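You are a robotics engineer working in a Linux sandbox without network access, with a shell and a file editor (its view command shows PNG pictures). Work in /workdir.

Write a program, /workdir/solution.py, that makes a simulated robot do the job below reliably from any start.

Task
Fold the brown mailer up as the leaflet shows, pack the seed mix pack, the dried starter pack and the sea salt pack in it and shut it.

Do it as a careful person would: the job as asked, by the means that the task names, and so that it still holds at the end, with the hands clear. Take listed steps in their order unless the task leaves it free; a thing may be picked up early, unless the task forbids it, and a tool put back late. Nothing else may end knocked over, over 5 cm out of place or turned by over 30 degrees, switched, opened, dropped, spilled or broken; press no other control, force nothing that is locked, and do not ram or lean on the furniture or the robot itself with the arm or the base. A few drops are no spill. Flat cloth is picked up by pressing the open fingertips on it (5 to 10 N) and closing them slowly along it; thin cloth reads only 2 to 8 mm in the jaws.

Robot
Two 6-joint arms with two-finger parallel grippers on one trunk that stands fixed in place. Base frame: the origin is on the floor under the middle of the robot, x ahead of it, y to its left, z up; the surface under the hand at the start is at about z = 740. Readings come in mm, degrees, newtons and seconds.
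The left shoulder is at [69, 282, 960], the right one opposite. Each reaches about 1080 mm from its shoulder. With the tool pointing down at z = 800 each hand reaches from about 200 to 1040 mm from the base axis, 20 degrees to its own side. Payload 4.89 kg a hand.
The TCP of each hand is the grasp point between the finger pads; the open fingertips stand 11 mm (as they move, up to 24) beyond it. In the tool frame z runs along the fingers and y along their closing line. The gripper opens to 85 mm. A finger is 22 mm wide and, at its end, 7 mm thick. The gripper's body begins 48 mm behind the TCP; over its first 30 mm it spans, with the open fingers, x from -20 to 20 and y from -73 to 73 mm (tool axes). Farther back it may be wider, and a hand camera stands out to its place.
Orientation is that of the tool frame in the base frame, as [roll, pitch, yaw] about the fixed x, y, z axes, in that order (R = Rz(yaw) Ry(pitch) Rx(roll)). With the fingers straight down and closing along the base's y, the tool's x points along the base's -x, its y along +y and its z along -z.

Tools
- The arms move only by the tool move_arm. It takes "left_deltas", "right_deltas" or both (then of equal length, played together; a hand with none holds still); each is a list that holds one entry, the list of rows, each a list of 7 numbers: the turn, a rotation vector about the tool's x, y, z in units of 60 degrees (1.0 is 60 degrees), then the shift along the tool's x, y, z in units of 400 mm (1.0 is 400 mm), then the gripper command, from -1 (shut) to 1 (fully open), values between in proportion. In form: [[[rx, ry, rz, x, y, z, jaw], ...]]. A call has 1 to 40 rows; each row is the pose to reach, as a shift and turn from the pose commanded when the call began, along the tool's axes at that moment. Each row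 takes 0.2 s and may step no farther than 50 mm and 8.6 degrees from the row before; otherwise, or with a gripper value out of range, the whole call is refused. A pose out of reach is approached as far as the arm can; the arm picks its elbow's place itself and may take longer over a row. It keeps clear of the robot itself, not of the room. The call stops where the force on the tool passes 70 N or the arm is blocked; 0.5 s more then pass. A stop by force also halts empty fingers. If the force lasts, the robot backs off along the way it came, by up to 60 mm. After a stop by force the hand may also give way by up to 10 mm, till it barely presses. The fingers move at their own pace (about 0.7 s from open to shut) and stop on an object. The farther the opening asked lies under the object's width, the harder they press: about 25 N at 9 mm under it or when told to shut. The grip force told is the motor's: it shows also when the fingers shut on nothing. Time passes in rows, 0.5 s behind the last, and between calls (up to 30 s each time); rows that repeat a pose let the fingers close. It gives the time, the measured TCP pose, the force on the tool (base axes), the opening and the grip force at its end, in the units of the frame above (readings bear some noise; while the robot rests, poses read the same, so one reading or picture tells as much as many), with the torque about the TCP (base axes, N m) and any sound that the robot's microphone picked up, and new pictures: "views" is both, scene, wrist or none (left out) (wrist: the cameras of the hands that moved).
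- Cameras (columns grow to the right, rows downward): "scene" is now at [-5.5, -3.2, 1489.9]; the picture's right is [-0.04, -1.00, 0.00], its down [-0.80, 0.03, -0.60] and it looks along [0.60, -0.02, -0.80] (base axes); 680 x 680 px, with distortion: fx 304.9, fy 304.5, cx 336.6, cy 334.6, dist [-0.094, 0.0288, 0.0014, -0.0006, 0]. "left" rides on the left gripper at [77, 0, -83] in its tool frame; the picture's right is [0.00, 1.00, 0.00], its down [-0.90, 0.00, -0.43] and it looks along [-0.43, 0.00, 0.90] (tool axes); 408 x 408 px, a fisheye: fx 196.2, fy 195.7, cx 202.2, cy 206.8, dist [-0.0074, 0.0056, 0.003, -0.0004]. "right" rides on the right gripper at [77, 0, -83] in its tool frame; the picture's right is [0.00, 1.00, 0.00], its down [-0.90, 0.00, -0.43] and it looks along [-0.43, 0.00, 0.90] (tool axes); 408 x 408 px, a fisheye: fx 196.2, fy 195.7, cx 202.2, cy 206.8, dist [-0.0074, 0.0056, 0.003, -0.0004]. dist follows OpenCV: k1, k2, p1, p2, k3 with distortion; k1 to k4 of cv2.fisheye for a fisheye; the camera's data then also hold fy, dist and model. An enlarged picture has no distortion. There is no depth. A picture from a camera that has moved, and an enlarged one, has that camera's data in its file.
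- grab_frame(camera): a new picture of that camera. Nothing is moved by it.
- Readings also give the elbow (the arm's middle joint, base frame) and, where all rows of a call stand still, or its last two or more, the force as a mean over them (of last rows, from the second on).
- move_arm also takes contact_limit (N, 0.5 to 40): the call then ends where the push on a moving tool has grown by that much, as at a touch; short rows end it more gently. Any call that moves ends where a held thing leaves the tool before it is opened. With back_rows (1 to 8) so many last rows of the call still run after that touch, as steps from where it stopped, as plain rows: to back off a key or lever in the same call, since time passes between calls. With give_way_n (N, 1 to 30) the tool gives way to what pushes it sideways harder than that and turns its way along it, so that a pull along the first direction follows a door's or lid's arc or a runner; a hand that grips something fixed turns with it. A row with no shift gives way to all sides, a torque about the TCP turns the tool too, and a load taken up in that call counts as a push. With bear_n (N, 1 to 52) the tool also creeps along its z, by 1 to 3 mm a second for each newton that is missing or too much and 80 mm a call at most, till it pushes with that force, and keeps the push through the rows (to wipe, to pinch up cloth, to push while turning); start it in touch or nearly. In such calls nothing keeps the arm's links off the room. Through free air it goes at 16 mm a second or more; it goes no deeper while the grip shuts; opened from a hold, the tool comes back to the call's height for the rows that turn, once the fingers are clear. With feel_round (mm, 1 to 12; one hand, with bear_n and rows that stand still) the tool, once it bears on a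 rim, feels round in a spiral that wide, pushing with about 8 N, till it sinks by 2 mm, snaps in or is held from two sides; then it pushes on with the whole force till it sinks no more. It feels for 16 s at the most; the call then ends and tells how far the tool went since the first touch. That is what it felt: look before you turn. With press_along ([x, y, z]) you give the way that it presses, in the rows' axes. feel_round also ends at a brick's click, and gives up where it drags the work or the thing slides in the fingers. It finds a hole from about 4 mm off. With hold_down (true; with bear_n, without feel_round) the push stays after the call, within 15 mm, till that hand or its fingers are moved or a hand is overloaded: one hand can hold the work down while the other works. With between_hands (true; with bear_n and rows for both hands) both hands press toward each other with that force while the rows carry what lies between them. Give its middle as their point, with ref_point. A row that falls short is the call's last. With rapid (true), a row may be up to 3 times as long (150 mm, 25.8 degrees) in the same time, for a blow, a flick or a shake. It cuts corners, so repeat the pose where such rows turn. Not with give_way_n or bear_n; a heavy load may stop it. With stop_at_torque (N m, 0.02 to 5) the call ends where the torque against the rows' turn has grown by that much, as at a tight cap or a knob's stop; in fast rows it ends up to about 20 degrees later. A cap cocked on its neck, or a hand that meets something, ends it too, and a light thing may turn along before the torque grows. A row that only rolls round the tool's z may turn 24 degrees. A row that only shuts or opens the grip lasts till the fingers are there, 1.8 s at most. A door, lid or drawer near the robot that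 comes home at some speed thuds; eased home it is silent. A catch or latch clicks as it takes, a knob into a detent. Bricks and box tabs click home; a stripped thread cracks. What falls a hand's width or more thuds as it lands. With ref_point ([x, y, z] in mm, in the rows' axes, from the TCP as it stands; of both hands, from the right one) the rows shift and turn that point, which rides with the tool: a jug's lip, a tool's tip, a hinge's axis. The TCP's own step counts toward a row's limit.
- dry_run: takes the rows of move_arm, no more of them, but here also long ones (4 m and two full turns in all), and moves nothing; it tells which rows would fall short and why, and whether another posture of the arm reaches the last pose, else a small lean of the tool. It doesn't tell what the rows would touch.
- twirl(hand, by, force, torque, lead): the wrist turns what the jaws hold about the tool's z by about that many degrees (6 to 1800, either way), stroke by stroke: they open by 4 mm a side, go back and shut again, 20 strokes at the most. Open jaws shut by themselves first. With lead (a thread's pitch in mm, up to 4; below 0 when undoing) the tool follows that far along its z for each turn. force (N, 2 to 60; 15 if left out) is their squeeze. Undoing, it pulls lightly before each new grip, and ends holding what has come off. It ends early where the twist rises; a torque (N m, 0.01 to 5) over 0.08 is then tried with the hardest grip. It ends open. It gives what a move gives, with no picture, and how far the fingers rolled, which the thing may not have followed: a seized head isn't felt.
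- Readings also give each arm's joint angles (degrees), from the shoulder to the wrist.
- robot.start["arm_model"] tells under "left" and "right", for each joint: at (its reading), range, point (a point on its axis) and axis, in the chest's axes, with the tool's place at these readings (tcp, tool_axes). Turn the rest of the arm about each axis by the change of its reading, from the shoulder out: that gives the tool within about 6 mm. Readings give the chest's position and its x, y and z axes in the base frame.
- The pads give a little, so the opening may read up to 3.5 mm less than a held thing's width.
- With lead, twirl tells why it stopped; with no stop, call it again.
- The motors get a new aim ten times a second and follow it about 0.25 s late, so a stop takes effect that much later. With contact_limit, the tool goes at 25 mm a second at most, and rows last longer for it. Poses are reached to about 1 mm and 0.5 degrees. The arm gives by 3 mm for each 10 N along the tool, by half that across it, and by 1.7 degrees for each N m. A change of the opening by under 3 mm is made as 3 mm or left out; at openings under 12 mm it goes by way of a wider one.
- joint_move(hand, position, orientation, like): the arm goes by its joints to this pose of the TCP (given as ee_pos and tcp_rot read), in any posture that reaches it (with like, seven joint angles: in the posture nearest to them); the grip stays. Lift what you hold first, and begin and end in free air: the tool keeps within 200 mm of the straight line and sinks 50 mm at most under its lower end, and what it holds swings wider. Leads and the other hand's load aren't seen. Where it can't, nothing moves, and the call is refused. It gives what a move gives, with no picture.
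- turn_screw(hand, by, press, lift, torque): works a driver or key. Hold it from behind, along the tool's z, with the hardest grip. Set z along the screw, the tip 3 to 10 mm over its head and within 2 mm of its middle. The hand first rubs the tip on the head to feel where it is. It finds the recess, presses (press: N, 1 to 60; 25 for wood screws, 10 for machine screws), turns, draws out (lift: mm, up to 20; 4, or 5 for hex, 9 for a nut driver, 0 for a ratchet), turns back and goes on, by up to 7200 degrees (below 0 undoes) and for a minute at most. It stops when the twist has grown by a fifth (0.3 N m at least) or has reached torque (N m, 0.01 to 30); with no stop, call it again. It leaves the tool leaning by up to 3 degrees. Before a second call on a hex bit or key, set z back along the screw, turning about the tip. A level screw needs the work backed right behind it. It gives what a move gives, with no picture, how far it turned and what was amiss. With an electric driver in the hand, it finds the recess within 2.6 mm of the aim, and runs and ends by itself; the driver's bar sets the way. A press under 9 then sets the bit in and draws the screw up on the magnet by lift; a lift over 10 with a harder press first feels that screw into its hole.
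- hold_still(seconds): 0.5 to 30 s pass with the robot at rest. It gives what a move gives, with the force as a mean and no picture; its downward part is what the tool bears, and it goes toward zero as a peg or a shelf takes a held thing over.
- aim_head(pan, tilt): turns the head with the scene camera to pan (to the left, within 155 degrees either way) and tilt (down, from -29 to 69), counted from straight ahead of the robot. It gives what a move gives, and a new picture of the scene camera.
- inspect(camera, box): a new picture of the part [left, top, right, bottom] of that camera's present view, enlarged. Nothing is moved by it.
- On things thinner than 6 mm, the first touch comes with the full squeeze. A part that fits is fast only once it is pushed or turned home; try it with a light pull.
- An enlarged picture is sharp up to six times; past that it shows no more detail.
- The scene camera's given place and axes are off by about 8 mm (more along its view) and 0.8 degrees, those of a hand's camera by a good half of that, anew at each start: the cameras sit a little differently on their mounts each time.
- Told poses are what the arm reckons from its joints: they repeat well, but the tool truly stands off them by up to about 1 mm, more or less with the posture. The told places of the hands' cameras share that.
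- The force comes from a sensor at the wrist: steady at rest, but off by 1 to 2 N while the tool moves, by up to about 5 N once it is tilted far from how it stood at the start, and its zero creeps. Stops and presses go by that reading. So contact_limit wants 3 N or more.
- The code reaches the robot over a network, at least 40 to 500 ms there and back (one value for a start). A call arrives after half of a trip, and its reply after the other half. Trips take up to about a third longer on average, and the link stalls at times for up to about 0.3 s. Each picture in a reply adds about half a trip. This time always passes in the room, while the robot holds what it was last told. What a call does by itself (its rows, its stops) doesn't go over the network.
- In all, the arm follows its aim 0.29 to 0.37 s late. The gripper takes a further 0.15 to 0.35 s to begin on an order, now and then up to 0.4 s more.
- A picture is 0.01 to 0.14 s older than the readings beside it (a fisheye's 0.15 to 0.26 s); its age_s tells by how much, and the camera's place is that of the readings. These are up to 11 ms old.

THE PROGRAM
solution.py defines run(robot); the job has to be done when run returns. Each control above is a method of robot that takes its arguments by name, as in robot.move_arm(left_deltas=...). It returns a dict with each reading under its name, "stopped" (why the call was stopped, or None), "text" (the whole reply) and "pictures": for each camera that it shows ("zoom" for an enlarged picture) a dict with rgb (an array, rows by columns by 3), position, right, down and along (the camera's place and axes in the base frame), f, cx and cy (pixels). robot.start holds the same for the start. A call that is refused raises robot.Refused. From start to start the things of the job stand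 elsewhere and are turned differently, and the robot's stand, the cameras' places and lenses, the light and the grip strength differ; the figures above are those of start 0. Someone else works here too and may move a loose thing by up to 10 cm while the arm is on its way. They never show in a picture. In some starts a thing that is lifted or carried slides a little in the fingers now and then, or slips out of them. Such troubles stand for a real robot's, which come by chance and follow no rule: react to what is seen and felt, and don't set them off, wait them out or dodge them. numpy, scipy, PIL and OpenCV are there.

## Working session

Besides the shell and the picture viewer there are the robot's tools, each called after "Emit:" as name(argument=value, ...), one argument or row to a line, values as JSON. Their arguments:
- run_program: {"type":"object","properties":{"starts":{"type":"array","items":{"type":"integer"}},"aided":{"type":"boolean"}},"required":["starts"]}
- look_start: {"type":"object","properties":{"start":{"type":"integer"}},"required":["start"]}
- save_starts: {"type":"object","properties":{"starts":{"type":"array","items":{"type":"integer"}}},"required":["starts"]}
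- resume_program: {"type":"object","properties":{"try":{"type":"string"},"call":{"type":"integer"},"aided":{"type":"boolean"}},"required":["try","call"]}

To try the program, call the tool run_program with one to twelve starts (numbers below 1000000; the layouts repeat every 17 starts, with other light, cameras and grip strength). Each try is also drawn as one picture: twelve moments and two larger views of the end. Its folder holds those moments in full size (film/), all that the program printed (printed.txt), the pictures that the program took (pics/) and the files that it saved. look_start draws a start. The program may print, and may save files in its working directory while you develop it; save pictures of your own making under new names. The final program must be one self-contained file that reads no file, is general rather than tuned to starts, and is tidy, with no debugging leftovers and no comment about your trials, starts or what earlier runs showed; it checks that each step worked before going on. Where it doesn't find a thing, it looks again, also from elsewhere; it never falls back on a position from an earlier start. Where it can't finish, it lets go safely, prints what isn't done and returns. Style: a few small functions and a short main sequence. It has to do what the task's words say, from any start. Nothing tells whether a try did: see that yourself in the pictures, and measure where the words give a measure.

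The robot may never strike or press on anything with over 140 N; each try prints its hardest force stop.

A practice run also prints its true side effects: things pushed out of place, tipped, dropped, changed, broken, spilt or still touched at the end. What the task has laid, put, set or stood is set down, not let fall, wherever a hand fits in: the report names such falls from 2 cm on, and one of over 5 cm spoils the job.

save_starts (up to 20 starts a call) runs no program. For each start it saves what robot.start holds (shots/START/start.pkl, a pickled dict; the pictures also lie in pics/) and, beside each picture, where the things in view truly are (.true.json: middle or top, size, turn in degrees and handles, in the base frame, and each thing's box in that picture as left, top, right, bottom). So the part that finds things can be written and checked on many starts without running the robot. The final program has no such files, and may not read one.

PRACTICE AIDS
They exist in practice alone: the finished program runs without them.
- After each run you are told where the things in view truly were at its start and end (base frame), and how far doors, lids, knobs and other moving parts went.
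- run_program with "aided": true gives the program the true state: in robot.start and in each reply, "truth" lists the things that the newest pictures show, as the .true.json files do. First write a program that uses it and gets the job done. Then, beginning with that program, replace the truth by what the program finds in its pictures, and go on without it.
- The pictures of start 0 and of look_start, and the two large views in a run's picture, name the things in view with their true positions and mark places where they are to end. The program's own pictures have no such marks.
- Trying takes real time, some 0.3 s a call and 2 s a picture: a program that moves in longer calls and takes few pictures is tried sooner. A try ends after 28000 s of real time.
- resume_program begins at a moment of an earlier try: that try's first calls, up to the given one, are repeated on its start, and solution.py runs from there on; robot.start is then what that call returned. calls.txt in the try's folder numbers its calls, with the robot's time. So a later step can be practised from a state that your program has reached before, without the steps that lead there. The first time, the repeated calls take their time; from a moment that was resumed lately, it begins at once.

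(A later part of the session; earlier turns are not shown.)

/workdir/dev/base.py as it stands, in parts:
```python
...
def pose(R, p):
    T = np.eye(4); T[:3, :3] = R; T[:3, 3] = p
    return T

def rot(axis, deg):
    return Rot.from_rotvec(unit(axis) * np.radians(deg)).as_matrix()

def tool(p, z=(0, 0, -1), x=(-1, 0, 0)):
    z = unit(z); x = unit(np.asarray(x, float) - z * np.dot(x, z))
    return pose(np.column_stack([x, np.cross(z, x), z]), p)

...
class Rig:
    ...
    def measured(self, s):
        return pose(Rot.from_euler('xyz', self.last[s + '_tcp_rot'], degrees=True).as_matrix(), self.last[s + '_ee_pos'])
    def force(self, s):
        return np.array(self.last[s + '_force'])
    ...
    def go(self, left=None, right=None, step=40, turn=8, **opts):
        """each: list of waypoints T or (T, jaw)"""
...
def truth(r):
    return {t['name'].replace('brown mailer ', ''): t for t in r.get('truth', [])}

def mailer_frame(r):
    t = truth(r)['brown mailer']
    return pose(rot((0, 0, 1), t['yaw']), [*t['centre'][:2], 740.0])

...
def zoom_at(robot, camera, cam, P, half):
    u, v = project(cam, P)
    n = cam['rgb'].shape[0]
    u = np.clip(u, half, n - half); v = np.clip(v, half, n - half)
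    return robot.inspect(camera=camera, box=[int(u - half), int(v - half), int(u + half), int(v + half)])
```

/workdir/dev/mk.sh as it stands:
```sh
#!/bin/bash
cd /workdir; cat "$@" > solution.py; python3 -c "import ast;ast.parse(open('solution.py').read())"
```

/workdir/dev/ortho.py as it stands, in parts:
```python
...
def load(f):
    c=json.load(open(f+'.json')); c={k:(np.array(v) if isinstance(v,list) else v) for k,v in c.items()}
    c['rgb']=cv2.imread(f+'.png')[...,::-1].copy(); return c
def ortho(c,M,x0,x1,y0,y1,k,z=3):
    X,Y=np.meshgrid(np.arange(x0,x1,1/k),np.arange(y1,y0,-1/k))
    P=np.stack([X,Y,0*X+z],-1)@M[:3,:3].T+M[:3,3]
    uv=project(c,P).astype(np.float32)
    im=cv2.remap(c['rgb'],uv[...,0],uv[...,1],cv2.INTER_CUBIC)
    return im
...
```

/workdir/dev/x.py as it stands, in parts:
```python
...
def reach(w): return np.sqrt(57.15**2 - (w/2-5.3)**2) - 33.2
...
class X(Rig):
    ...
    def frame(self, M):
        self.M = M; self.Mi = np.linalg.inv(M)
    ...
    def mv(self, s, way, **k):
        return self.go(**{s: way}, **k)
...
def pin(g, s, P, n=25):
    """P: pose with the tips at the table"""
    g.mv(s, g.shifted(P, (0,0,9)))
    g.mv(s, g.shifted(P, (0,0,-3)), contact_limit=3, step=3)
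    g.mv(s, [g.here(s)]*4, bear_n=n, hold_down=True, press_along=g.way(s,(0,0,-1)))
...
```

```bash
cd /workdir && cat > dev/t2.py <<'E'
import sys,json,pickle; sys.path.insert(0,'dev')
from base import *
from ortho import ortho
rows=[]
for s in (0,2,5,7,8,10,13,16):
    S=pickle.load(open(f'shots/{s}/start.pkl','rb'))
    T=json.load(open(f'shots/{s}/pics/000_scene.true.json'))
    T={t['name']:t for t in T}
    col=[]
    for n,cam in (('seed mix pack','left'),('dried starter pack','left'),('sea salt pack','right')):
        t=T[n]; M=pose(rot((0,0,1),t['yaw']),[*t['centre'][:2],753])
        for c in (cam,'scene'):
            col.append(ortho(S['pictures'][c],M,-70,70,-50,50,1))
    rows.append(np.hstack(col))
cv2.imwrite('pics/s.png',np.vstack(rows)[...,::-1])
E
python3 dev/t2.py; ls runs/003_start0/pics | head -20; cat runs/003_start0/pics/003_zoom.json; cat start0/pics/000_scene.json
```

```text
000_left.json
000_left.png
000_right.json
000_right.png
000_scene.json
000_scene.png
002_right.json
002_right.png
003_zoom.json
003_zoom.png
004_right.json
004_right.png
006_zoom.json
006_zoom.png
007_right.json
007_right.png
008_zoom.json
008_zoom.png
009_right.json
009_right.png
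{"position": [562.0, -93.5, 1000.6], "right": [0.1884, 0.982, -0.0025], "down": [0.982, -0.1884, 0.004], "along": [0.0035, -0.0032, -1.0], "f": 326.3, "cx": 204.4, "cy": 203.2, "age_s": 0.235}{"position": [-5.5, -3.2, 1489.9], "right": [-0.0394, -0.9992, 0.0], "down": [-0.7968, 0.0314, -0.6034], "along": [0.603, -0.0237, -0.7974], "f": 304.9, "cx": 336.6, "cy": 334.6, "fy": 304.5, "dist": [-0.094, 0.0288, 0.0014, -0.0006, 0], "model": "radial", "age_s": 0.03}Traceback (most recent call last):
  File "/workdir/dev/t2.py", line 8, in <module>
    T={t['name']:t for t in T}
       ~^^^^^^^^
TypeError: string indices must be integers, not 'str'
```

View /workdir/pics/s.png

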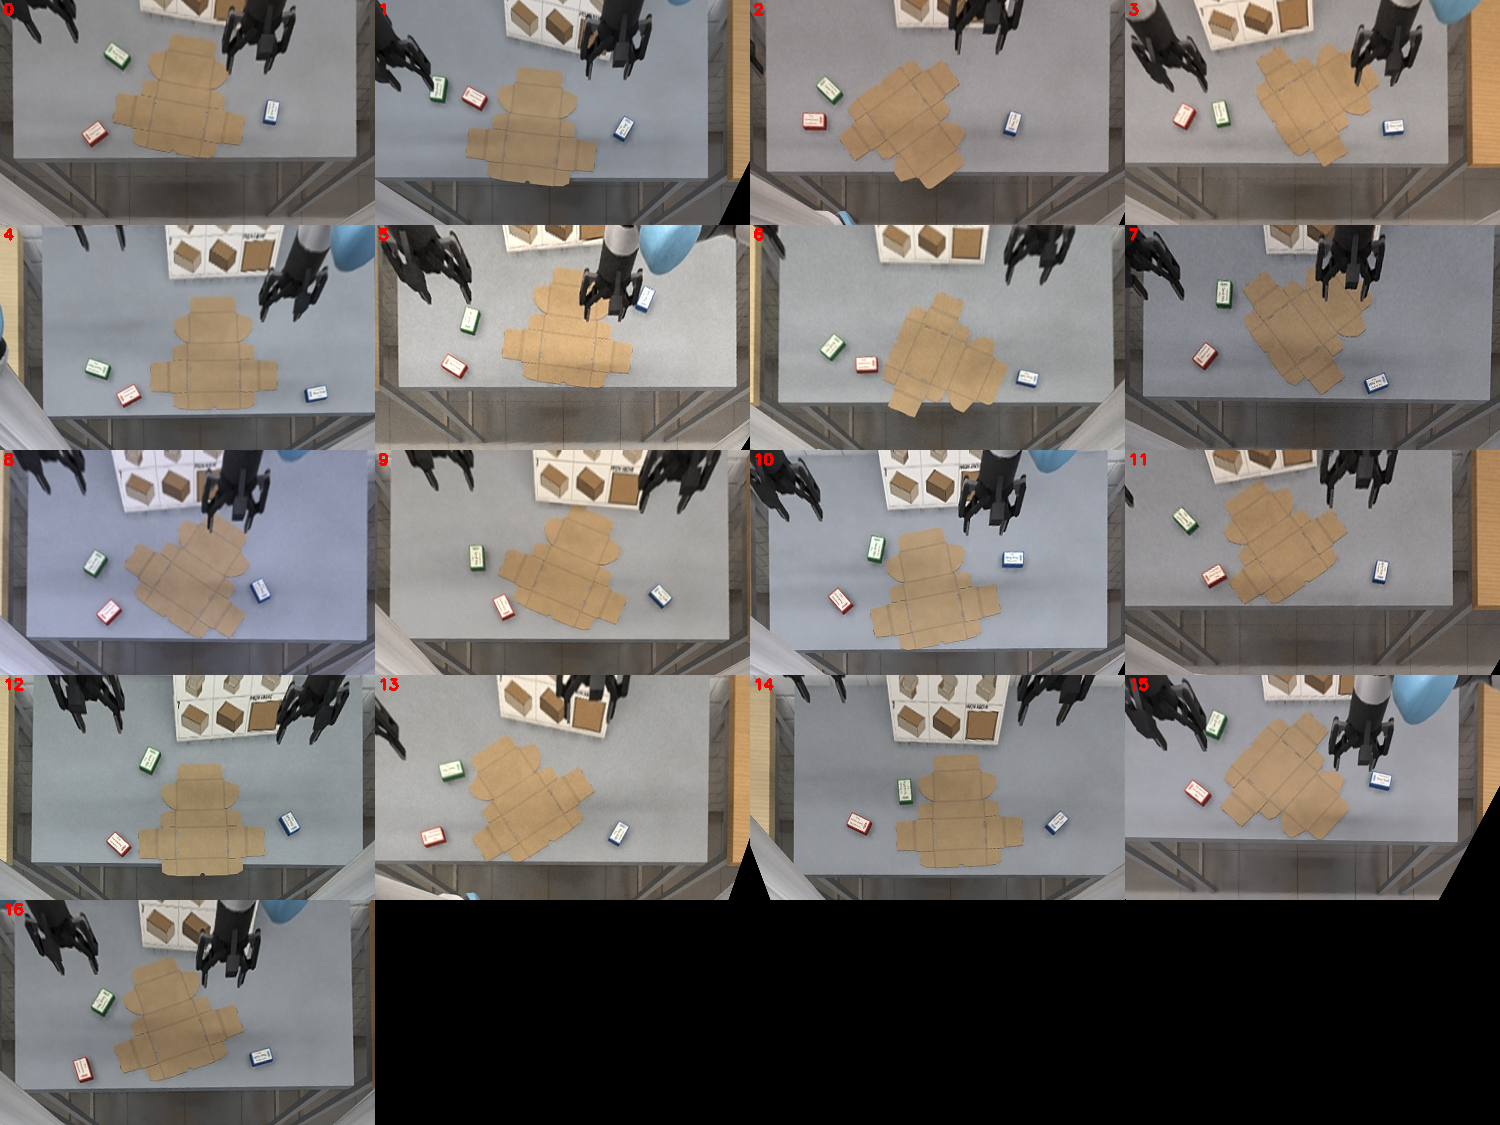

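```bash
cd /workdir && cat > dev/e.py <<'E'
import pickle
def run(robot):
    g = X(robot); g.strict=False
    M = mailer_frame(robot.start); g.frame(M)
    data = []
    def keep(tag, r, cam, side=None):
        data.append(dict(tag=tag, pic=r['pictures'][cam], mount=g.measured(side) if side else np.eye(4), truth=truth(r)))
        return r['pictures'][cam]
    g.go(left=tool((450,520,1020)), right=tool((450,-520,1020)))
    g.scene = keep('scene', robot.aim_head(pan=0, tilt=50), 'scene')
    c = (M @ [0,60,0,1])[:3]
    keep('wide', zoom_at(robot,'scene',g.scene,(c[0],0,740),230), 'zoom')
    keep('zoom', zoom_at(robot,'scene',g.scene,c,115), 'zoom')
    for k, s in (('left',1),('right',-1)):
        keep(k, zoom_at(robot,'scene',g.scene,(c[0],s*400,740),100), 'zoom')
    for dy, x in ((-110,(0,-1,0)),(-0,(-1,0,0)),(110,(0,1,0))):
        keep('wrist', g.go(right=tool(c+[-40*(dy==0),dy,230+60*(dy==0)], x=x), views='wrist'), 'right', 'right')
    T = truth(robot.start)
    for n,k in (('sea salt pack','right'),('seed mix pack','left'),('dried starter pack','left')):
        if n in T: keep(n, g.go(**{k:tool([*T[n]['centre'][:2],900])}, views='wrist'), k, k)
    g.go(left=tool((450,520,1020)), right=tool((450,-520,1020)))
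    keep('scene2', robot.grab_frame(camera='scene'), 'scene')
    pickle.dump(data, open('data.pkl','wb'))
    # drag test
    P = lambda z: (tool(c+[0,0,z+reach(85)]), 85)
    g.mv('right', P(160)); pin(g, 'right', P(2), 10)
    def show(t):
        m = truth(robot.grab_frame(camera='scene'))['brown mailer']; F = pose(rot((0,0,1),m['yaw']), [*m['centre'][:2],740])
        print(t, (F@[0,60,0,1])[:2], m['yaw'], 'hand', g.measured('right')[:3,3], g.last['right_tcp_rot'], g.force('right'), g.last['right_ft_torque'])
    show('pinned')
    for n in (10,25):
        T = g.cmd['right'].copy(); T[0,3] -= 25
        g.mv('right', T, step=8, bear_n=n, hold_down=True); show('shift %d'%n)
        T = g.cmd['right'].copy(); T[:3,:3] = rot((0,0,1), 16 if n==10 else -16) @ T[:3,:3]
        g.mv('right', T, turn=4, bear_n=n, hold_down=True); show('turn %d'%n)
    g.mv('right', P(160))
E
dev/mk.sh dev/base.py dev/x.py dev/e.py
```

```text
(no output)
```

Emit:
run_program(
  starts=[2,5,8],
  aided=true,
)

```text
start 2: the program ran to its end; ended at 44 s after 29 calls; force stops 0; side effects: none; picture: runs/045_start2/film.png
truly, at the start (base frame, mm): brown mailer middle [689.0, 163.0, 741.0], turned 126.0 degrees; seed mix pack middle [760.0, 433.0, 748.0], turned -134.0 degrees; brown mailer inside top [686.0, 161.0, 743.0], turned 126.0 degrees; dried starter pack middle [639.0, 492.0, 748.0], turned 89.0 degrees; sea salt pack middle [631.0, -284.0, 748.0], turned -17.0 degrees; brown mailer left lid wing middle [602.0, -53.0, 741.0], turned to 0.0 degrees (shut 90.0, open 0.0); brown mailer right inner wall middle [558.0, 342.0, 741.0], turned to 0.0 degrees (shut 90.0, open 0.0); brown mailer tuck flap middle [453.0, -9.0, 741.0], turned to -0.0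 degrees (shut 90.0, open 0.0); brown mailer lid middle [530.0, 47.0, 741.0], turned to -0.0 degrees (shut 90.0, open 0.0); brown mailer left back ear middle [689.0, -2.0, 741.0], turned to 0.0 degrees (shut 90.0, open 0.0); brown mailer right wall top middle [581.0, 311.0, 741.0], turned to 0.0 degrees (shut 90.0, open 0.0); brown mailer back wall middle [608.0, 105.0, 741.0], turned to -0.0 degrees (shut 90.0, open 0.0); brown mailer right outer wall middle [604.0, 280.0, 741.0], turned to 0.0 degrees (shut 90.0, open 0.0); brown mailer right front ear middle [689.0, 329.0, 741.0], turned to -0.0 degrees (shut 90.0, open 0.0); brown mailer right lid wing middle [456.0, 147.0, 741.0], turned to 0.0 degrees (shut 90.0, open 0.0); brown mailer left outer wall middle [774.0, 47.0, 741.0], turned to 0.0 degrees (shut 90.0, open 0.0)
truly, at the end (base frame, mm): brown mailer middle [646.0, 163.0, 742.0], turned 127.0 degrees; seed mix pack middle [760.0, 433.0, 748.0], turned -134.0 degrees; brown mailer inside top [642.0, 160.0, 743.0], turned 127.0 degrees; dried starter pack middle [639.0, 492.0, 748.0], turned 89.0 degrees; sea salt pack middle [631.0, -284.0, 748.0], turned -17.0 degrees; brown mailer back wall middle [566.0, 103.0, 741.0], turned to -0.0 degrees (shut 90.0, open 0.0); brown mailer left outer wall middle [732.0, 48.0, 742.0], turned to 0.0 degrees (shut 90.0, open 0.0); brown mailer front wall middle [725.0, 222.0, 742.0], turned to 0.0 degrees (shut 90.0, open 0.0); brown mailer left back ear middle [647.0, -3.0, 742.0], turned to 0.0 degrees (shut 90.0, open 0.0); brown mailer left wall top middle [755.0, 16.0, 742.0], turned to 0.0 degrees (shut 90.0, open 0.0); brown mailer left front ear middle [804.0, 115.0, 742.0], turned to 0.0 degrees (shut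 90.0, open 0.0); brown mailer right outer wall middle [559.0, 278.0, 742.0], turned to 0.0 degrees (shut 90.0, open 0.0); brown mailer lid middle [488.0, 44.0, 742.0], turned to 0.0 degrees (shut 90.0, open 0.0); brown mailer right back ear middle [487.0, 211.0, 742.0], turned to 0.0 degrees (shut 90.0, open 0.0); brown mailer left inner wall middle [778.0, -14.0, 742.0], turned to 0.0 degrees (shut 90.0, open 0.0); brown mailer left lid wing middle [561.0, -55.0, 742.0], turned to 0.0 degrees (shut 90.0, open 0.0)
truly, parts that move: brown mailer left lid wing turns from 90 (shut) to 0 (open) degrees: 0 at the start, 0 to 0 on the way, 0 at the end; brown mailer right inner wall turns from 90 (shut) to 0 (open) degrees: 0 at the start, 0 to 0 on the way, 0 at the end; brown mailer tuck flap turns from 90 (shut) to 0 (open) degrees: -0 at the start, -0 to -0 on the way, -0 at the end; brown mailer lid turns from 90 (shut) to 0 (open) degrees: -0 at the start, -0 to -0 on the way, 0 at the end; brown mailer left back ear turns from 90 (shut) to 0 (open) degrees: 0 at the start, 0 to 0 on the way, 0 at the end; brown mailer right wall top turns from 90 (shut) to 0 (open) degrees: 0 at the start, 0 to 0 on the way, -0 at the end; brown mailer back wall turns from 90 (shut) to 0 (open) degrees: -0 at the start, -0 to -0 on the way, -0 at the end; brown mailer right outer wall turns from 90 (shut) to 0 (open) degrees: 0 at the start, 0 to 0 on the way, 0 at the end
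pinned [640.5 128.7] 126.0 hand [640.8 127.9 752.5] [-179.9, 0.1, 179.8] [-2.7 -2.2 10.4] [-0.01, 0.05, 0.01]
shift 10 [618.5 128.7] 126.0 hand [617.6 128.2 752.4] [-179.9, 0.3, 179.7] [ 4.6 -0.7 10.9] [-0.04, 0.09, 0.0]
turn 10 [617.5 128.7] 126.0 hand [616.4 128.9 752. ] [179.8, 0.1, -164.3] [1.1 1.5 9.2] [0.2, 0.04, -0.28]
shift 25 [598.1 126.9] 127.0 hand [596.2 129.1 750.7] [-179.6, 0.7, -163.9] [ 9.7 -0.8 23.7] [-0.2, 0.05, 0.08]
turn 25 [597.1 126.9] 127.0 hand [592.5 128.9 749.1] [179.9, 0.6, -179.1] [ 2.1 -0.7 22. ] [-0.1, 0.06, 0.51]

start 5: the program ran to its end; ended at 53 s after 29 calls; force stops 0; side effects: none; picture: runs/045_start5/film.png
truly, at the start (base frame, mm): brown mailer middle [641.0, -34.0, 741.0], turned -97.0 degrees; seed mix pack middle [752.0, 348.0, 748.0], turned -16.0 degrees; brown mailer inside top [645.0, -34.0, 743.0], turned -97.0 degrees; dried starter pack middle [574.0, 412.0, 748.0], turned -122.0 degrees; sea salt pack middle [839.0, -345.0, 748.0], turned -24.0 degrees; brown mailer right front ear middle [527.0, -154.0, 741.0], turned to -0.0 degrees (shut 90.0, open 0.0); brown mailer right outer wall middle [623.0, -177.0, 741.0], turned to 0.0 degrees (shut 90.0, open 0.0); brown mailer front wall middle [542.0, -22.0, 741.0], turned to 0.0 degrees (shut 90.0, open 0.0); brown mailer right wall top middle [618.0, -215.0, 741.0], turned to 0.0 degrees (shut 90.0, open 0.0); brown mailer right inner wall middle [613.0, -253.0, 741.0], turned to 0.0 degrees (shut 90.0, open 0.0); brown mailer right back ear middle [722.0, -179.0, 741.0], turned to 0.0 degrees (shut 90.0, open 0.0); brown mailer back wall middle [740.0, -46.0, 741.0], turned to -0.0 degrees (shut 90.0, open 0.0); brown mailer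 left front ear middle [560.0, 111.0, 741.0], turned to -0.0 degrees (shut 90.0, open 0.0); brown mailer left outer wall middle [659.0, 109.0, 741.0], turned to 0.0 degrees (shut 90.0, open 0.0); brown mailer right lid wing middle [822.0, -181.0, 741.0], turned to 0.0 degrees (shut 90.0, open 0.0); brown mailer left inner wall middle [668.0, 186.0, 741.0], turned to 0.0 degrees (shut 90.0, open 0.0)
truly, at the end (base frame, mm): brown mailer middle [597.0, -37.0, 742.0], turned -96.0 degrees; seed mix pack middle [752.0, 348.0, 748.0], turned -16.0 degrees; brown mailer inside top [601.0, -37.0, 743.0], turned -96.0 degrees; dried starter pack middle [574.0, 412.0, 748.0], turned -122.0 degrees; sea salt pack middle [839.0, -345.0, 748.0], turned -24.0 degrees; brown mailer back wall middle [696.0, -48.0, 741.0], turned to -0.0 degrees (shut 90.0, open 0.0); brown mailer lid middle [794.0, -59.0, 742.0], turned to 0.0 degrees (shut 90.0, open 0.0); brown mailer left back ear middle [710.0, 85.0, 742.0], turned to 0.0 degrees (shut 90.0, open 0.0); brown mailer right back ear middle [680.0, -181.0, 742.0], turned to 0.0 degrees (shut 90.0, open 0.0); brown mailer left lid wing middle [808.0, 64.0, 742.0], turned to 0.0 degrees (shut 90.0, open 0.0); brown mailer right lid wing middle [781.0, -182.0, 742.0], turned to 0.0 degrees (shut 90.0, open 0.0); brown mailer left outer wall middle [613.0, 106.0, 742.0], turned to 0.1 degrees (shut 90.0, open 0.0); brown mailer right outer wall middle [581.0, -180.0, 742.0], turned to 0.0 degrees (shut 90.0, open 0.0); brown mailer tuck flap middle [887.0, -69.0, 742.0], turned to -0.0 degrees (shut 90.0, open 0.0); brown mailer front wall middle [499.0, -26.0, 742.0], turned to 0.0 degrees (shut 90.0, open 0.0); brown mailer left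 wall top middle [618.0, 145.0, 742.0], turned to 0.0 degrees (shut 90.0, open 0.0)
truly, parts that move: brown mailer right front ear turns from 90 (shut) to 0 (open) degrees: -0 at the start, -0 to -0 on the way, -0 at the end; brown mailer right outer wall turns from 90 (shut) to 0 (open) degrees: 0 at the start, 0 to 0 on the way, 0 at the end; brown mailer front wall turns from 90 (shut) to 0 (open) degrees: 0 at the start, 0 to 0 on the way, 0 at the end; brown mailer right wall top turns from 90 (shut) to 0 (open) degrees: 0 at the start, 0 to 0 on the way, -0 at the end; brown mailer right inner wall turns from 90 (shut) to 0 (open) degrees: 0 at the start, 0 to 0 on the way, 0 at the end; brown mailer right back ear turns from 90 (shut) to 0 (open) degrees: 0 at the start, 0 to 0 on the way, 0 at the end; brown mailer back wall turns from 90 (shut) to 0 (open) degrees: -0 at the start, -0 to -0 on the way, -0 at the end; brown mailer left front ear turns from 90 (shut) to 0 (open) degrees: -0 at the start, -0 to -0 on the way, -0 at the end
pinned [700.6 -41.3] -97.0 hand [701.  -41.2 753.7] [180.0, 0.1, -179.9] [-3.4 -1.3 10.5] [-0.08, 0.01, -0.01]
shift 10 [678.6 -41.3] -97.0 hand [678.2 -41.4 753.6] [179.8, 0.3, -179.9] [ 3.1 -0.8  8.2] [-0.01, 0.02, 0.01]
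turn 10 [676.6 -42.3] -97.0 hand [677.4 -40.6 753.3] [179.8, 0.3, -164.6] [0.9 0.7 8.9] [0.21, -0.02, -0.23]
shift 25 [656.7 -43.3] -96.0 hand [657.1 -41.3 751.9] [-179.6, 0.8, -164.0] [ 8.8  0.1 22.5] [-0.1, -0.02, 0.07]
turn 25 [656.7 -43.3] -96.0 hand [653.3 -41.  750.9] [-179.9, 0.4, -178.9] [-1.1 -0.9 24.1] [0.07, 0.05, 0.51]

start 8: the program ran to its end; ended at 43 s after 29 calls; force stops 0; side effects: none; picture: runs/045_start8/film.png
truly, at the start (base frame, mm): brown mailer middle [590.0, 9.0, 741.0], turned -124.0 degrees; seed mix pack middle [686.0, 362.0, 748.0], turned 148.0 degrees; brown mailer inside top [593.0, 7.0, 743.0], turned -124.0 degrees; dried starter pack middle [494.0, 306.0, 748.0], turned -44.0 degrees; sea salt pack middle [586.0, -290.0, 748.0], turned 27.0 degrees; brown mailer right outer wall middle [510.0, -111.0, 741.0], turned to 0.0 degrees (shut 90.0, open 0.0); brown mailer right back ear middle [598.0, -157.0, 741.0], turned to 0.0 degrees (shut 90.0, open 0.0); brown mailer right wall top middle [489.0, -143.0, 741.0], turned to 0.0 degrees (shut 90.0, open 0.0); brown mailer right inner wall middle [468.0, -175.0, 741.0], turned to 0.0 degrees (shut 90.0, open 0.0); brown mailer right front ear middle [434.0, -48.0, 741.0], turned to -0.0 degrees (shut 90.0, open 0.0); brown mailer back wall middle [673.0, -46.0, 741.0], turned to -0.0 degrees (shut 90.0, open 0.0); brown mailer left inner wall middle [712.0, 193.0, 741.0], turned to 0.0 degrees (shut 90.0, open 0.0); brown mailer left front ear middle [582.0, 175.0, 741.0], turned to -0.0 degrees (shut 90.0, open 0.0); brown mailer right lid wing middle [686.0, -203.0, 741.0], turned to 0.0 degrees (shut 90.0, open 0.0); brown mailer left wall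 top middle [691.0, 162.0, 741.0], turned to 0.0 degrees (shut 90.0, open 0.0); brown mailer front wall middle [507.0, 64.0, 741.0], turned to 0.0 degrees (shut 90.0, open 0.0)
truly, at the end (base frame, mm): brown mailer middle [547.0, 7.0, 742.0], turned -123.0 degrees; seed mix pack middle [686.0, 362.0, 748.0], turned 148.0 degrees; brown mailer inside top [551.0, 5.0, 743.0], turned -123.0 degrees; dried starter pack middle [494.0, 306.0, 748.0], turned -44.0 degrees; sea salt pack middle [586.0, -290.0, 748.0], turned 27.0 degrees; brown mailer back wall middle [631.0, -48.0, 742.0], turned to -0.0 degrees (shut 90.0, open 0.0); brown mailer lid middle [713.0, -101.0, 742.0], turned to 0.0 degrees (shut 90.0, open 0.0); brown mailer left back ear middle [703.0, 65.0, 742.0], turned to 0.0 degrees (shut 90.0, open 0.0); brown mailer left lid wing middle [781.0, 2.0, 742.0], turned to 0.0 degrees (shut 90.0, open 0.0); brown mailer left outer wall middle [626.0, 127.0, 742.0], turned to 0.0 degrees (shut 90.0, open 0.0); brown mailer right back ear middle [556.0, -159.0, 742.0], turned to 0.0 degrees (shut 90.0, open 0.0); brown mailer right lid wing middle [645.0, -205.0, 742.0], turned to 0.0 degrees (shut 90.0, open 0.0); brown mailer left wall top middle [647.0, 160.0, 742.0], turned to 0.0 degrees (shut 90.0, open 0.0); brown mailer right outer wall middle [468.0, -114.0, 742.0], turned to 0.0 degrees (shut 90.0, open 0.0); brown mailer front wall middle [464.0, 61.0, 742.0], turned to 0.0 degrees (shut 90.0, open 0.0); brown mailer tuck flap middle [791.0, -153.0, 742.0], turned to -0.0 degrees (shut 90.0, open 0.0)
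truly, parts that move: brown mailer right outer wall turns from 90 (shut) to 0 (open) degrees: 0 at the start, 0 to 0 on the way, 0 at the end; brown mailer right back ear turns from 90 (shut) to 0 (open) degrees: 0 at the start, 0 to 0 on the way, 0 at the end; brown mailer right wall top turns from 90 (shut) to 0 (open) degrees: 0 at the start, 0 to 0 on the way, 0 at the end; brown mailer right inner wall turns from 90 (shut) to 0 (open) degrees: 0 at the start, 0 to 0 on the way, 0 at the end; brown mailer right front ear turns from 90 (shut) to 0 (open) degrees: -0 at the start, -0 to -0 on the way, -0 at the end; brown mailer back wall turns from 90 (shut) to 0 (open) degrees: -0 at the start, -0 to -0 on the way, -0 at the end; brown mailer left inner wall turns from 90 (shut) to 0 (open) degrees: 0 at the start, 0 to 0 on the way, 0 at the end; brown mailer left front ear turns from 90 (shut) to 0 (open) degrees: -0 at the start, -0 to -0 on the way, -0 at the end
pinned [639.7 -24.6] -124.0 hand [639.9 -23.8 753.1] [180.0, 0.2, 179.9] [-3.1 -1.3 10.8] [-0.08, -0.01, 0.02]
shift 10 [617.7 -24.6] -124.0 hand [617.2 -23.9 753.2] [179.9, 0.3, 179.9] [ 3.5 -0.2  9.5] [-0.01, 0.08, 0.0]
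turn 10 [617.3 -23.7] -123.0 hand [616.7 -23.4 752.9] [179.7, 0.2, -164.5] [2.  2.1 9.5] [0.18, 0.04, -0.27]
shift 25 [597.3 -25.7] -123.0 hand [595.9 -23.9 751.6] [-179.5, 0.9, -163.9] [ 9.6  0.4 23.4] [-0.27, 0.02, 0.07]
turn 25 [597.3 -25.7] -123.0 hand [592.2 -23.1 750. ] [180.0, 0.3, -179.0] [-0.8 -0.5 23.4] [-0.08, 0.07, 0.49]
```

```bash
cd /workdir; find runs/045_start2 -name '*.pkl'; cat > dev/t2.py <<'E'
import sys,json,pickle,glob; sys.path.insert(0,'dev')
from base import *
rows=[]
for s in (2,5,8):
    D=pickle.load(open(glob.glob(f'runs/045_start{s}/**/data.pkl',recursive=True)[0],'rb'))
    print([d['tag'] for d in D])
    rows.append(np.hstack([cv2.resize(D[i]['pic']['rgb'],(330,330),interpolation=cv2.INTER_AREA) for i in (1,2,5,8,9)]))
cv2.imwrite('pics/s.png',np.vstack(rows)[...,::-1])
print({k:v for k,v in D[1]['pic'].items() if k!='rgb'}, D[1]['pic']['rgb'].shape)
E
python3 dev/t2.py
```

```text
runs/045_start2/data.pkl
['scene', 'wide', 'zoom', 'left', 'right', 'wrist', 'wrist', 'wrist', 'sea salt pack', 'seed mix pack', 'dried starter pack', 'scene2']
['scene', 'wide', 'zoom', 'left', 'right', 'wrist', 'wrist', 'wrist', 'sea salt pack', 'seed mix pack', 'dried starter pack', 'scene2']
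['scene', 'wide', 'zoom', 'left', 'right', 'wrist', 'wrist', 'wrist', 'sea salt pack', 'seed mix pack', 'dried starter pack', 'scene2']
{'position': array([  -2.3,   -0.1, 1494.1]), 'right': array([-0., -1.,  0.]), 'down': array([-0.8,  0. , -0.6]), 'along': array([ 0.6, -0. , -0.8]), 'f': 410.7, 'cx': 340.1, 'cy': 345.6, 'age_s': 0.028} (680, 680, 3)
```

View /workdir/pics/s.png

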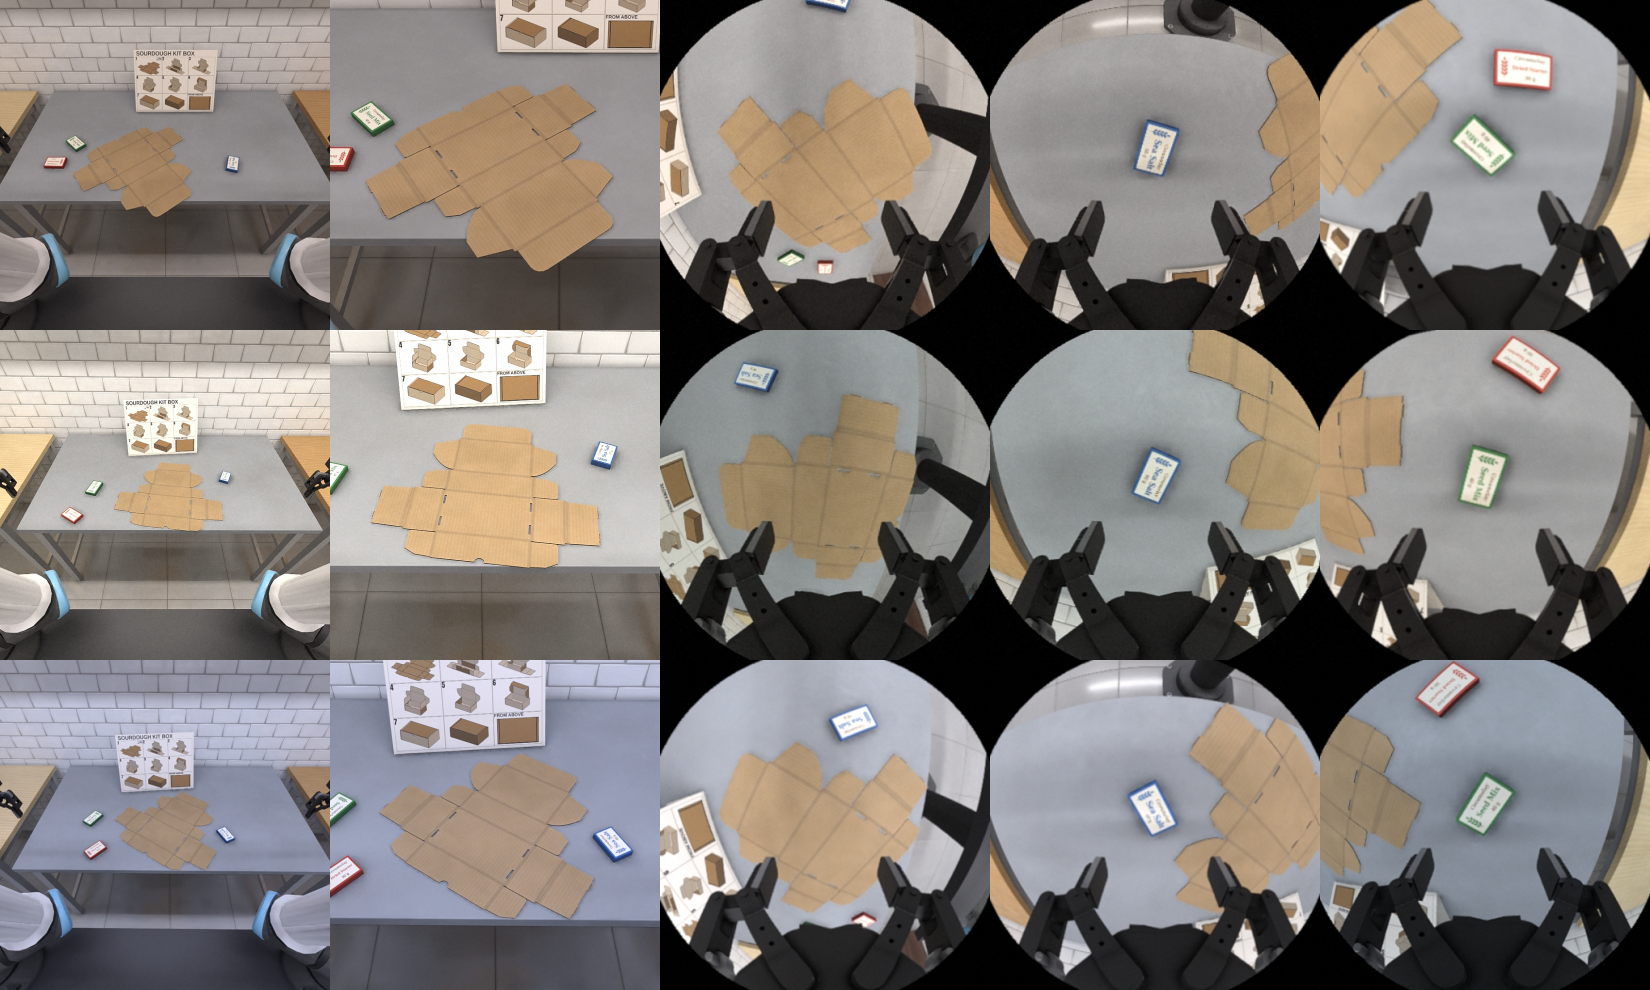

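```bash
mkdir -p /workdir/src && cd /workdir && cat > src/a_geometry.py <<'E'
"""Fold the brown mailer, pack the three packs in it and shut it.

Lengths are in mm, angles in degrees. Most moves are given in the mailer's frame: its origin is
the middle of the mailer's floor on the table, x points to the right, y to the lid and z up.
A side is +1 (right) or -1 (left), for the mailer's halves and for the hands alike.
"""
import cv2
import numpy as np
from scipy.optimize import least_squares
from scipy.spatial.transform import Rotation

RIGHT, LEFT = 1, -1
HAND = {RIGHT: 'right', LEFT: 'left'}
UP = np.array([0.0, 0.0, 1.0])
TABLE = 740.0
CARD = 2.7
WALL = 74.0

# The right half of the mailer's outline, anticlockwise: (height, corners). The left half mirrors it.
OUTLINE = {
    'front wall': (CARD, [(14, -135), (103, -135)]),
    'front ear': (CARD, [(107, -133.5), (140, -131), (164, -118), (164, -71)]),
    'side': (CARD, [(186, -62), (255, -58), (255, -46), (258, -44), (258, -24), (255, -22),
                    (255, 22), (258, 24), (258, 44), (255, 46), (255, 58), (186, 62)]),
    'back ear': (CARD, [(164, 71), (164, 118), (140, 131), (125, 132)]),
    'lid': (CARD, [(125, 150), (140, 165), (158, 191), (158, 231), (97, 253), (91, 268), (91, 305),
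                   (88, 314), (81, 321), (72, 324.5), (0, 324.5)]),
    'box front': (WALL, [(0, -66.7), (100, -66.7)]),
    'box side': (WALL, [(109.4, -60), (109.4, 40)]),
}
FLAT = ('front wall', 'front ear', 'side', 'back ear', 'lid')
FOLDED = ('box front', 'box side')

# name: (colour channel of its rim, length, width)
PACKS = {'seed mix': (1, 90, 55), 'dried starter': (0, 85, 55), 'sea salt': (2, 80, 50)}


class Failed(Exception):
    """A step did not work and cannot be put right."""


# ---------------------------------------------------------------- geometry

def sin(angle):
    return np.sin(np.radians(angle))


def cos(angle):
    return np.cos(np.radians(angle))


def unit(v):
    return np.asarray(v, float) / np.linalg.norm(v)


def rot(axis, angle):
    return Rotation.from_rotvec(unit(axis) * np.radians(angle)).as_matrix()


def pose(R, p):
    T = np.eye(4)
    T[:3, :3], T[:3, 3] = R, p
    return T


def on_table(x, y, yaw):
    return pose(rot(UP, yaw), (x, y, TABLE))


def yaw_of(T):
    return np.degrees(np.arctan2(T[1, 0], T[0, 0]))


def apply(T, points):
    return np.asarray(points, float) @ T[:3, :3].T + T[:3, 3]


def turn_between(A, B):
    return Rotation.from_matrix(A[:3, :3].T @ B[:3, :3]).as_rotvec()


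def gap(A, B):
    """Distance and angle between two poses."""
    return np.linalg.norm(A[:3, 3] - B[:3, 3]), np.degrees(np.linalg.norm(turn_between(A, B)))


def blend(A, B, part):
    R = A[:3, :3] @ Rotation.from_rotvec(part * turn_between(A, B)).as_matrix()
    return pose(R, A[:3, 3] + part * (B[:3, 3] - A[:3, 3]))


E
cat > src/b_vision.py <<'E'
# ---------------------------------------------------------------- vision

class View:
    """A picture with its camera. fix corrects the camera's place on its mount."""

    def __init__(self, picture, camera, mount, fixes):
        self.picture, self.camera, self.fixes = picture, camera, fixes
        self.eye = np.array(picture['position'], float)
        self.mount = pose(mount, self.eye)
        self.log = np.log(cv2.GaussianBlur(picture['rgb'].astype(np.float32), (0, 0), 0.7) + 8)
        self.brown = self.log[..., 0] - self.log[..., 2]

    def project(self, points, fix=None):
        c, fix = self.picture, self.fixes[self.camera] if fix is None else fix
        error = pose(Rotation.from_rotvec(fix[3:], degrees=True).as_matrix(), fix[:3])
        points = apply(self.mount @ error @ np.linalg.inv(self.mount), points) - self.eye
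        x, y, z = (points @ np.array(c[axis]) for axis in ('right', 'down', 'along'))
        d = c.get('dist', np.zeros(5))
        if c.get('model') == 'fisheye':
            r = np.hypot(x, y) + 1e-9
            a = np.arctan2(r, z)
            k = a * (1 + d[0] * a**2 + d[1] * a**4 + d[2] * a**6 + d[3] * a**8) / r
            x, y = k * x, k * y
        else:
            x, y = x / z, y / z
            r = x * x + y * y
            k = 1 + d[0] * r + d[1] * r**2 + d[4] * r**3
            x, y = (k * x + 2 * d[2] * x * y + d[3] * (r + 2 * x * x),
                    k * y + 2 * d[3] * x * y + d[2] * (r + 2 * y * y))
        return np.stack([c['f'] * x + c['cx'], c.get('fy', c['f']) * y + c['cy']], -1)

    def sample(self, image, points):
        """The image's values at an array (rows, columns, 3) of points; NaN outside the picture."""
        pixels = self.project(points).astype(np.float32)
        return cv2.remap(image, pixels, None, cv2.INTER_LINEAR, borderValue=[np.nan] * 3)


def grid(x, y, z):
    return np.stack(np.broadcast_arrays(x[:, None], y[None, :], z), -1).astype(float)


def outline(parts, sides=(LEFT, RIGHT), step=6):
    """Points along the named parts of the outline, with their outward normals."""
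    points, normals = [], []
    for side in sides:
        for height, corners in (OUTLINE[part] for part in parts):
            for a, b in zip(np.array(corners[:-1], float), np.array(corners[1:], float)):
                count = int(np.linalg.norm(b - a) / step)
                for x, y in a + np.outer(np.arange(count) + 0.5, b - a) / max(count, 1):
                    points.append((side * x, y, height))
                    normals.append(unit((side * (b - a)[1], (a - b)[0], 0)))
    return np.array(points), np.array(normals)


def silhouette(view, M, edges):
    """The edges in the base frame: of a face that the camera sees, its foot meets the table."""
    points, normals = apply(M, edges[0]), edges[1] @ M[:3, :3].T
    points[np.sum((view.eye - points) * normals, 1) > 0, 2] = TABLE
    return points, normals


def search(view, M, edges, span, turns, cell=3):
    """The pose within span and turns of M at which the edges best part brown from not brown."""
    steps = int(span / cell)
    half = steps + int(450 / cell)
    axis = np.arange(-half, half + 1) * cell
    brown = view.sample(view.brown, grid(M[0, 3] + axis, M[1, 3] + axis, TABLE))
    brown = np.nan_to_num(np.clip(brown - np.nanpercentile(brown, 30), 0.1, 0.4), nan=0.1)
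    best = -np.inf, M
    for turn in turns:
        points, normals = silhouette(view, M @ pose(rot(UP, turn), 0), edges)
        points = view.eye + (points - view.eye) * ((view.eye[2] - TABLE) / (view.eye[2] - points[:, 2:]))
        score = np.zeros((2 * steps + 1,) * 2, np.float32)
        for sign in (1, -1):
            cells = np.round((points - sign * 6 * normals - M[:3, 3]) / cell).astype(int) + half - steps
            for i, j, _ in cells:
                score += sign * brown[i:i + 2 * steps + 1, j:j + 2 * steps + 1]
        if score.max() > best[0]:
            shift = (np.array(np.unravel_index(score.argmax(), score.shape)) - steps) * cell
            best = score.max(), on_table(*(M[:2, 3] + shift), yaw_of(M) + turn)
    return best[1]


def edge_offsets(view, M, edges, span):
    """How far outside each edge point the brown really ends; NaN where it does not."""
    points, normals = silhouette(view, M, edges)
    along = np.arange(-span - 3, span + 3.1, 0.25)
    profile = view.sample(view.brown, points[:, None] + along[:, None] * normals[:, None])
    profile = cv2.blur(np.nan_to_num(profile, nan=np.inf).clip(-2, 2), (5, 1))
    drop = profile[:, :-24] - profile[:, 24:]
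    offsets = np.full(len(points), np.nan)
    for i, k in enumerate(drop.argmax(1)):
        near = profile[i, k:k + 25]
        if 0.25 < drop[i, k] < 0.9 and profile[i].max() < 2:
            offsets[i] = along[k] + 6 * np.mean(np.clip((near - near[-1]) / drop[i, k], 0, 1))
    return offsets


def fit(views, M, edges, calibrate=False):
    """Refine M on the edges, and the cameras' places too if asked. Also gives the share that fits."""
    fixes = views[0].fixes
    cameras = sorted({view.camera for view in views}) if calibrate else []
    for span in (24, 12, 6, 3) if calibrate else (10, 5, 3):
        seen = []
        for view in views:
            offsets = edge_offsets(view, M, edges, span)
            found = np.isfinite(offsets)
            points, normals = (a[found] for a in silhouette(view, M, edges))
            moved = points + offsets[found, None] * normals
            pixels = view.project(moved)
            across = (view.project(moved + np.cross(normals, UP)) - pixels)[:, ::-1] * (1, -1)
            across /= np.sum(across * (view.project(moved + normals) - pixels), 1, keepdims=True)
            seen.append((view, apply(np.linalg.inv(M), points), pixels, across))

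        def misfit(p):
            trial = dict(zip(cameras, p[3:].reshape(-1, 6)))
            T = on_table(*p[:3])
            rows = [np.sum((view.project(apply(T, points), trial.get(view.camera)) - pixels) * across, 1)
                    for view, points, pixels, across in seen]
            return np.concatenate(rows + [0.01 * (p - start)[:3]] + [f / (8, 8, 8, 1, 1, 1) for f in trial.values()])

        start = np.concatenate([M[:2, 3], [yaw_of(M)], *(fixes[camera] for camera in cameras)])
        p = least_squares(misfit, start, loss='cauchy', f_scale=span / 4).x
        M = on_table(*p[:3])
        fixes.update(zip(cameras, p[3:].reshape(-1, 6)))
    return M, min(np.mean(np.abs(edge_offsets(view, M, edges, 3)) < 2) for view in views)


def find_table_edge(view):
    """The x of the table's front edge: the first step in brightness that runs right across."""
    x = np.arange(680.0, 250, -1)
    light = view.sample(view.log.mean(2), grid(x, np.arange(-450.0, 450, 5), TABLE))
    step = np.abs(np.nanmedian(light[:-6] - light[6:], 1))
    first = np.argmax(step > 0.08)
    return x[first + np.argmax(step[first:first + 10]) + 3]


def find_pack(view, name, x, y):
    """A pack's pose (x along its length) in the area x by y, from its coloured rim; or None."""
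    channel, length, width = PACKS[name]
    x, y = np.arange(*x, 1.5), np.arange(*y, 1.5)
    colour = view.sample(view.log, grid(x, y, TABLE + 9))
    colour = np.nan_to_num(colour - np.nanmedian(colour, (0, 1)))
    rim = colour[..., channel] - np.delete(colour, channel, 2).max(2) > (0.42, 0.17, 0.2)[channel]
    rim = cv2.morphologyEx(rim.astype(np.uint8), cv2.MORPH_CLOSE, np.ones((9, 9)))
    best = 22, None
    for contour in cv2.findContours(rim, cv2.RETR_EXTERNAL, cv2.CHAIN_APPROX_SIMPLE)[0]:
        (j, i), sides, angle = cv2.minAreaRect(contour)
        error = np.hypot(1.5 * max(sides) - length - 4, 1.5 * min(sides) - width - 4)
        if error < best[0]:
            best = error, on_table(x[0] + 1.5 * i, y[0] + 1.5 * j, 90 * (sides[0] > sides[1]) - angle)
    return best[1]


E
cat > dev/t3.py <<'E'
import sys,json,pickle,glob,time
exec(open('src/a_geometry.py').read()); exec(open('src/b_vision.py').read())
np.set_printoptions(precision=2, suppress=True, linewidth=200)
def wrap(a,p=360): return (a+p/2)%p-p/2
for s in (2,5,8):
    D=pickle.load(open(f'runs/045_start{s}/data.pkl','rb'))
    fixes={k:np.zeros(6) for k in ('scene','left','right')}
    cams=['scene']*5+['right']*4+['left']*2+['scene']
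    V=[View(d['pic'],c,d['mount'][:3,:3],fixes) for d,c in zip(D,cams)]
    T=D[0]['truth']; t=T['brown mailer']
    t0=time.time()
    E=outline(FLAT)
    M=search(V[1],on_table(650,0,0),outline(FLAT,step=12),300,range(0,360,3),4)
    print(s,'true',t['centre'],t['yaw'],'coarse',M[:2,3],yaw_of(M),round(time.time()-t0,1))
    M,q=fit([V[2]],M,E); print('  scene',M[:2,3],round(yaw_of(M),2),q)
    M,q=fit(V[5:8],M,E); print('  wrist',M[:2,3],round(yaw_of(M),2),q)
    M,q=fit([V[2]]+V[5:8],M,E,True); print('  calib',M[:2,3],round(yaw_of(M),2),q,fixes,round(time.time()-t0,1))
    for v in [V[2],V[1]]+V[5:8]:
        o=edge_offsets(v,M,E,3); m,q=fit([v],M,E); print('     ',v.camera,np.isfinite(o).mean().round(2),np.nanmedian(o).round(2),np.nanstd(o).round(2),m[:2,3]-M[:2,3],round(yaw_of(m)-yaw_of(M),2))
    e=find_table_edge(V[1]); print('  edge',e)
    for n,i in (('sea salt',8),('seed mix',9),('dried starter',10)):
        t=T[n+' pack']; c=np.array(t['centre'][:2]); out=''
        for P in (find_pack(V[1],n,(e,e+470),(-620,620)),find_pack(V[i],n,(c[0]-150,c[0]+150),(c[1]-150,c[1]+150))):
            out+=' None' if P is None else ' %s %.1f'%(P[:2,3]-c,wrap(yaw_of(P)-t['yaw'],180))
        print('  ',n,out)
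E
python3 dev/t3.py
```

```text
2 true [689.0, 163.0, 741.0] 126.0 coarse [706. 156.] 126.0 0.3
  scene [705.23 156.39] 126.43 0.5426356589147286
  wrist [690.21 165.28] 125.55 0.1511627906976744
  calib [690.04 163.08] 123.53 0.2054263565891473 {'scene': array([ 12.22, -34.66,   7.88,  -0.4 ,  -0.2 ,   2.43]), 'left': array([0., 0., 0., 0., 0., 0.]), 'right': array([-5.02, -7.42, -4.08, -0.61,  0.61, -2.17])} 0.8
      scene 1.0 0.05 0.73 [-0.01  0.  ] -0.0
      scene 0.61 -0.33 0.89 [0.69 0.32] 0.01
      right 0.4 -0.58 2.16 [1.65 2.14] 0.73
      right 0.53 0.22 1.15 [-0.32 -0.07] -0.08
      right 0.49 0.01 0.76 [ 0.32 -0.32] 0.09
  edge 674.0
   sea salt  None [1.16 5.43] -2.1
   seed mix  [13.38 -4.12] -1.0 [-1.13 -1.12] -1.0
   dried starter  None [-6.    0.75] 1.0
5 true [641.0, -34.0, 741.0] -97.0 coarse [646. -20.] -96.00000000000001 0.3
  scene [647.27 -18.37] -97.27 0.937984496124031
  wrist [641.53 -30.61] -97.71 0.14728682170542637
  calib [641.72 -32.12] -98.46 0.43023255813953487 {'scene': array([  3.24, -12.58,  -2.31,   0.56,  -0.16,   1.59]), 'left': array([0., 0., 0., 0., 0., 0.]), 'right': array([ 5.35, -2.34,  5.45, -0.34, -0.61, -0.96])} 0.7
      scene 1.0 0.04 0.71 [0.01 0.01] 0.01
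      scene 0.64 -0.07 0.95 [0.26 0.51] 0.03
      right 0.43 -0.03 0.63 [-0.1  -0.05] 0.08
      right 0.57 0.06 0.95 [-0.05  0.31] -0.21
      right 0.51 -0.1 0.67 [ 0.22 -0.17] 0.08
  edge 505.0
   sea salt  None [4.46 2.79] -0.8
   seed mix  [ -4.67 -14.05] -31.6 [ 1.88 -1.29] 0.1
   dried starter  [9.46 1.44] -1.7 [ 1.7  -2.38] -0.0
8 true [590.0, 9.0, 741.0] -124.0 coarse [586.  12.] -123.00000000000001 0.3
  scene [587.23  12.46] -124.0 0.9961240310077519
  wrist [598.14  11.88] -124.02 0.04263565891472868
  calib [590.78   9.93] -123.58 0.40310077519379844 {'scene': array([-0.49,  3.84,  3.98,  0.21,  0.27, -0.42]), 'left': array([0., 0., 0., 0., 0., 0.]), 'right': array([-5.9 ,  2.97,  7.41, -0.07,  0.04,  0.2 ])} 0.8
      scene 1.0 -0.01 0.65 [0.01 0.01] 0.0
      scene 0.5 -0.63 0.69 [0.83 0.64] -0.04
      right 0.41 -0.06 0.8 [-0.05  0.15] 0.13
      right 0.42 0.02 0.65 [-0.24 -0.09] -0.06
      right 0.47 -0.05 0.46 [ 0.05 -0.15] 0.02
  edge 400.0
   sea salt  [-15.02  11.48] 30.7 [ 2.61 -3.44] 0.3
   seed mix  [-16.23  -8.5 ] -29.0 [-1.85  2.25] 0.2
   dried starter  [-18.02  -4.02] -29.9 [-5.62  1.88] -1.0
```

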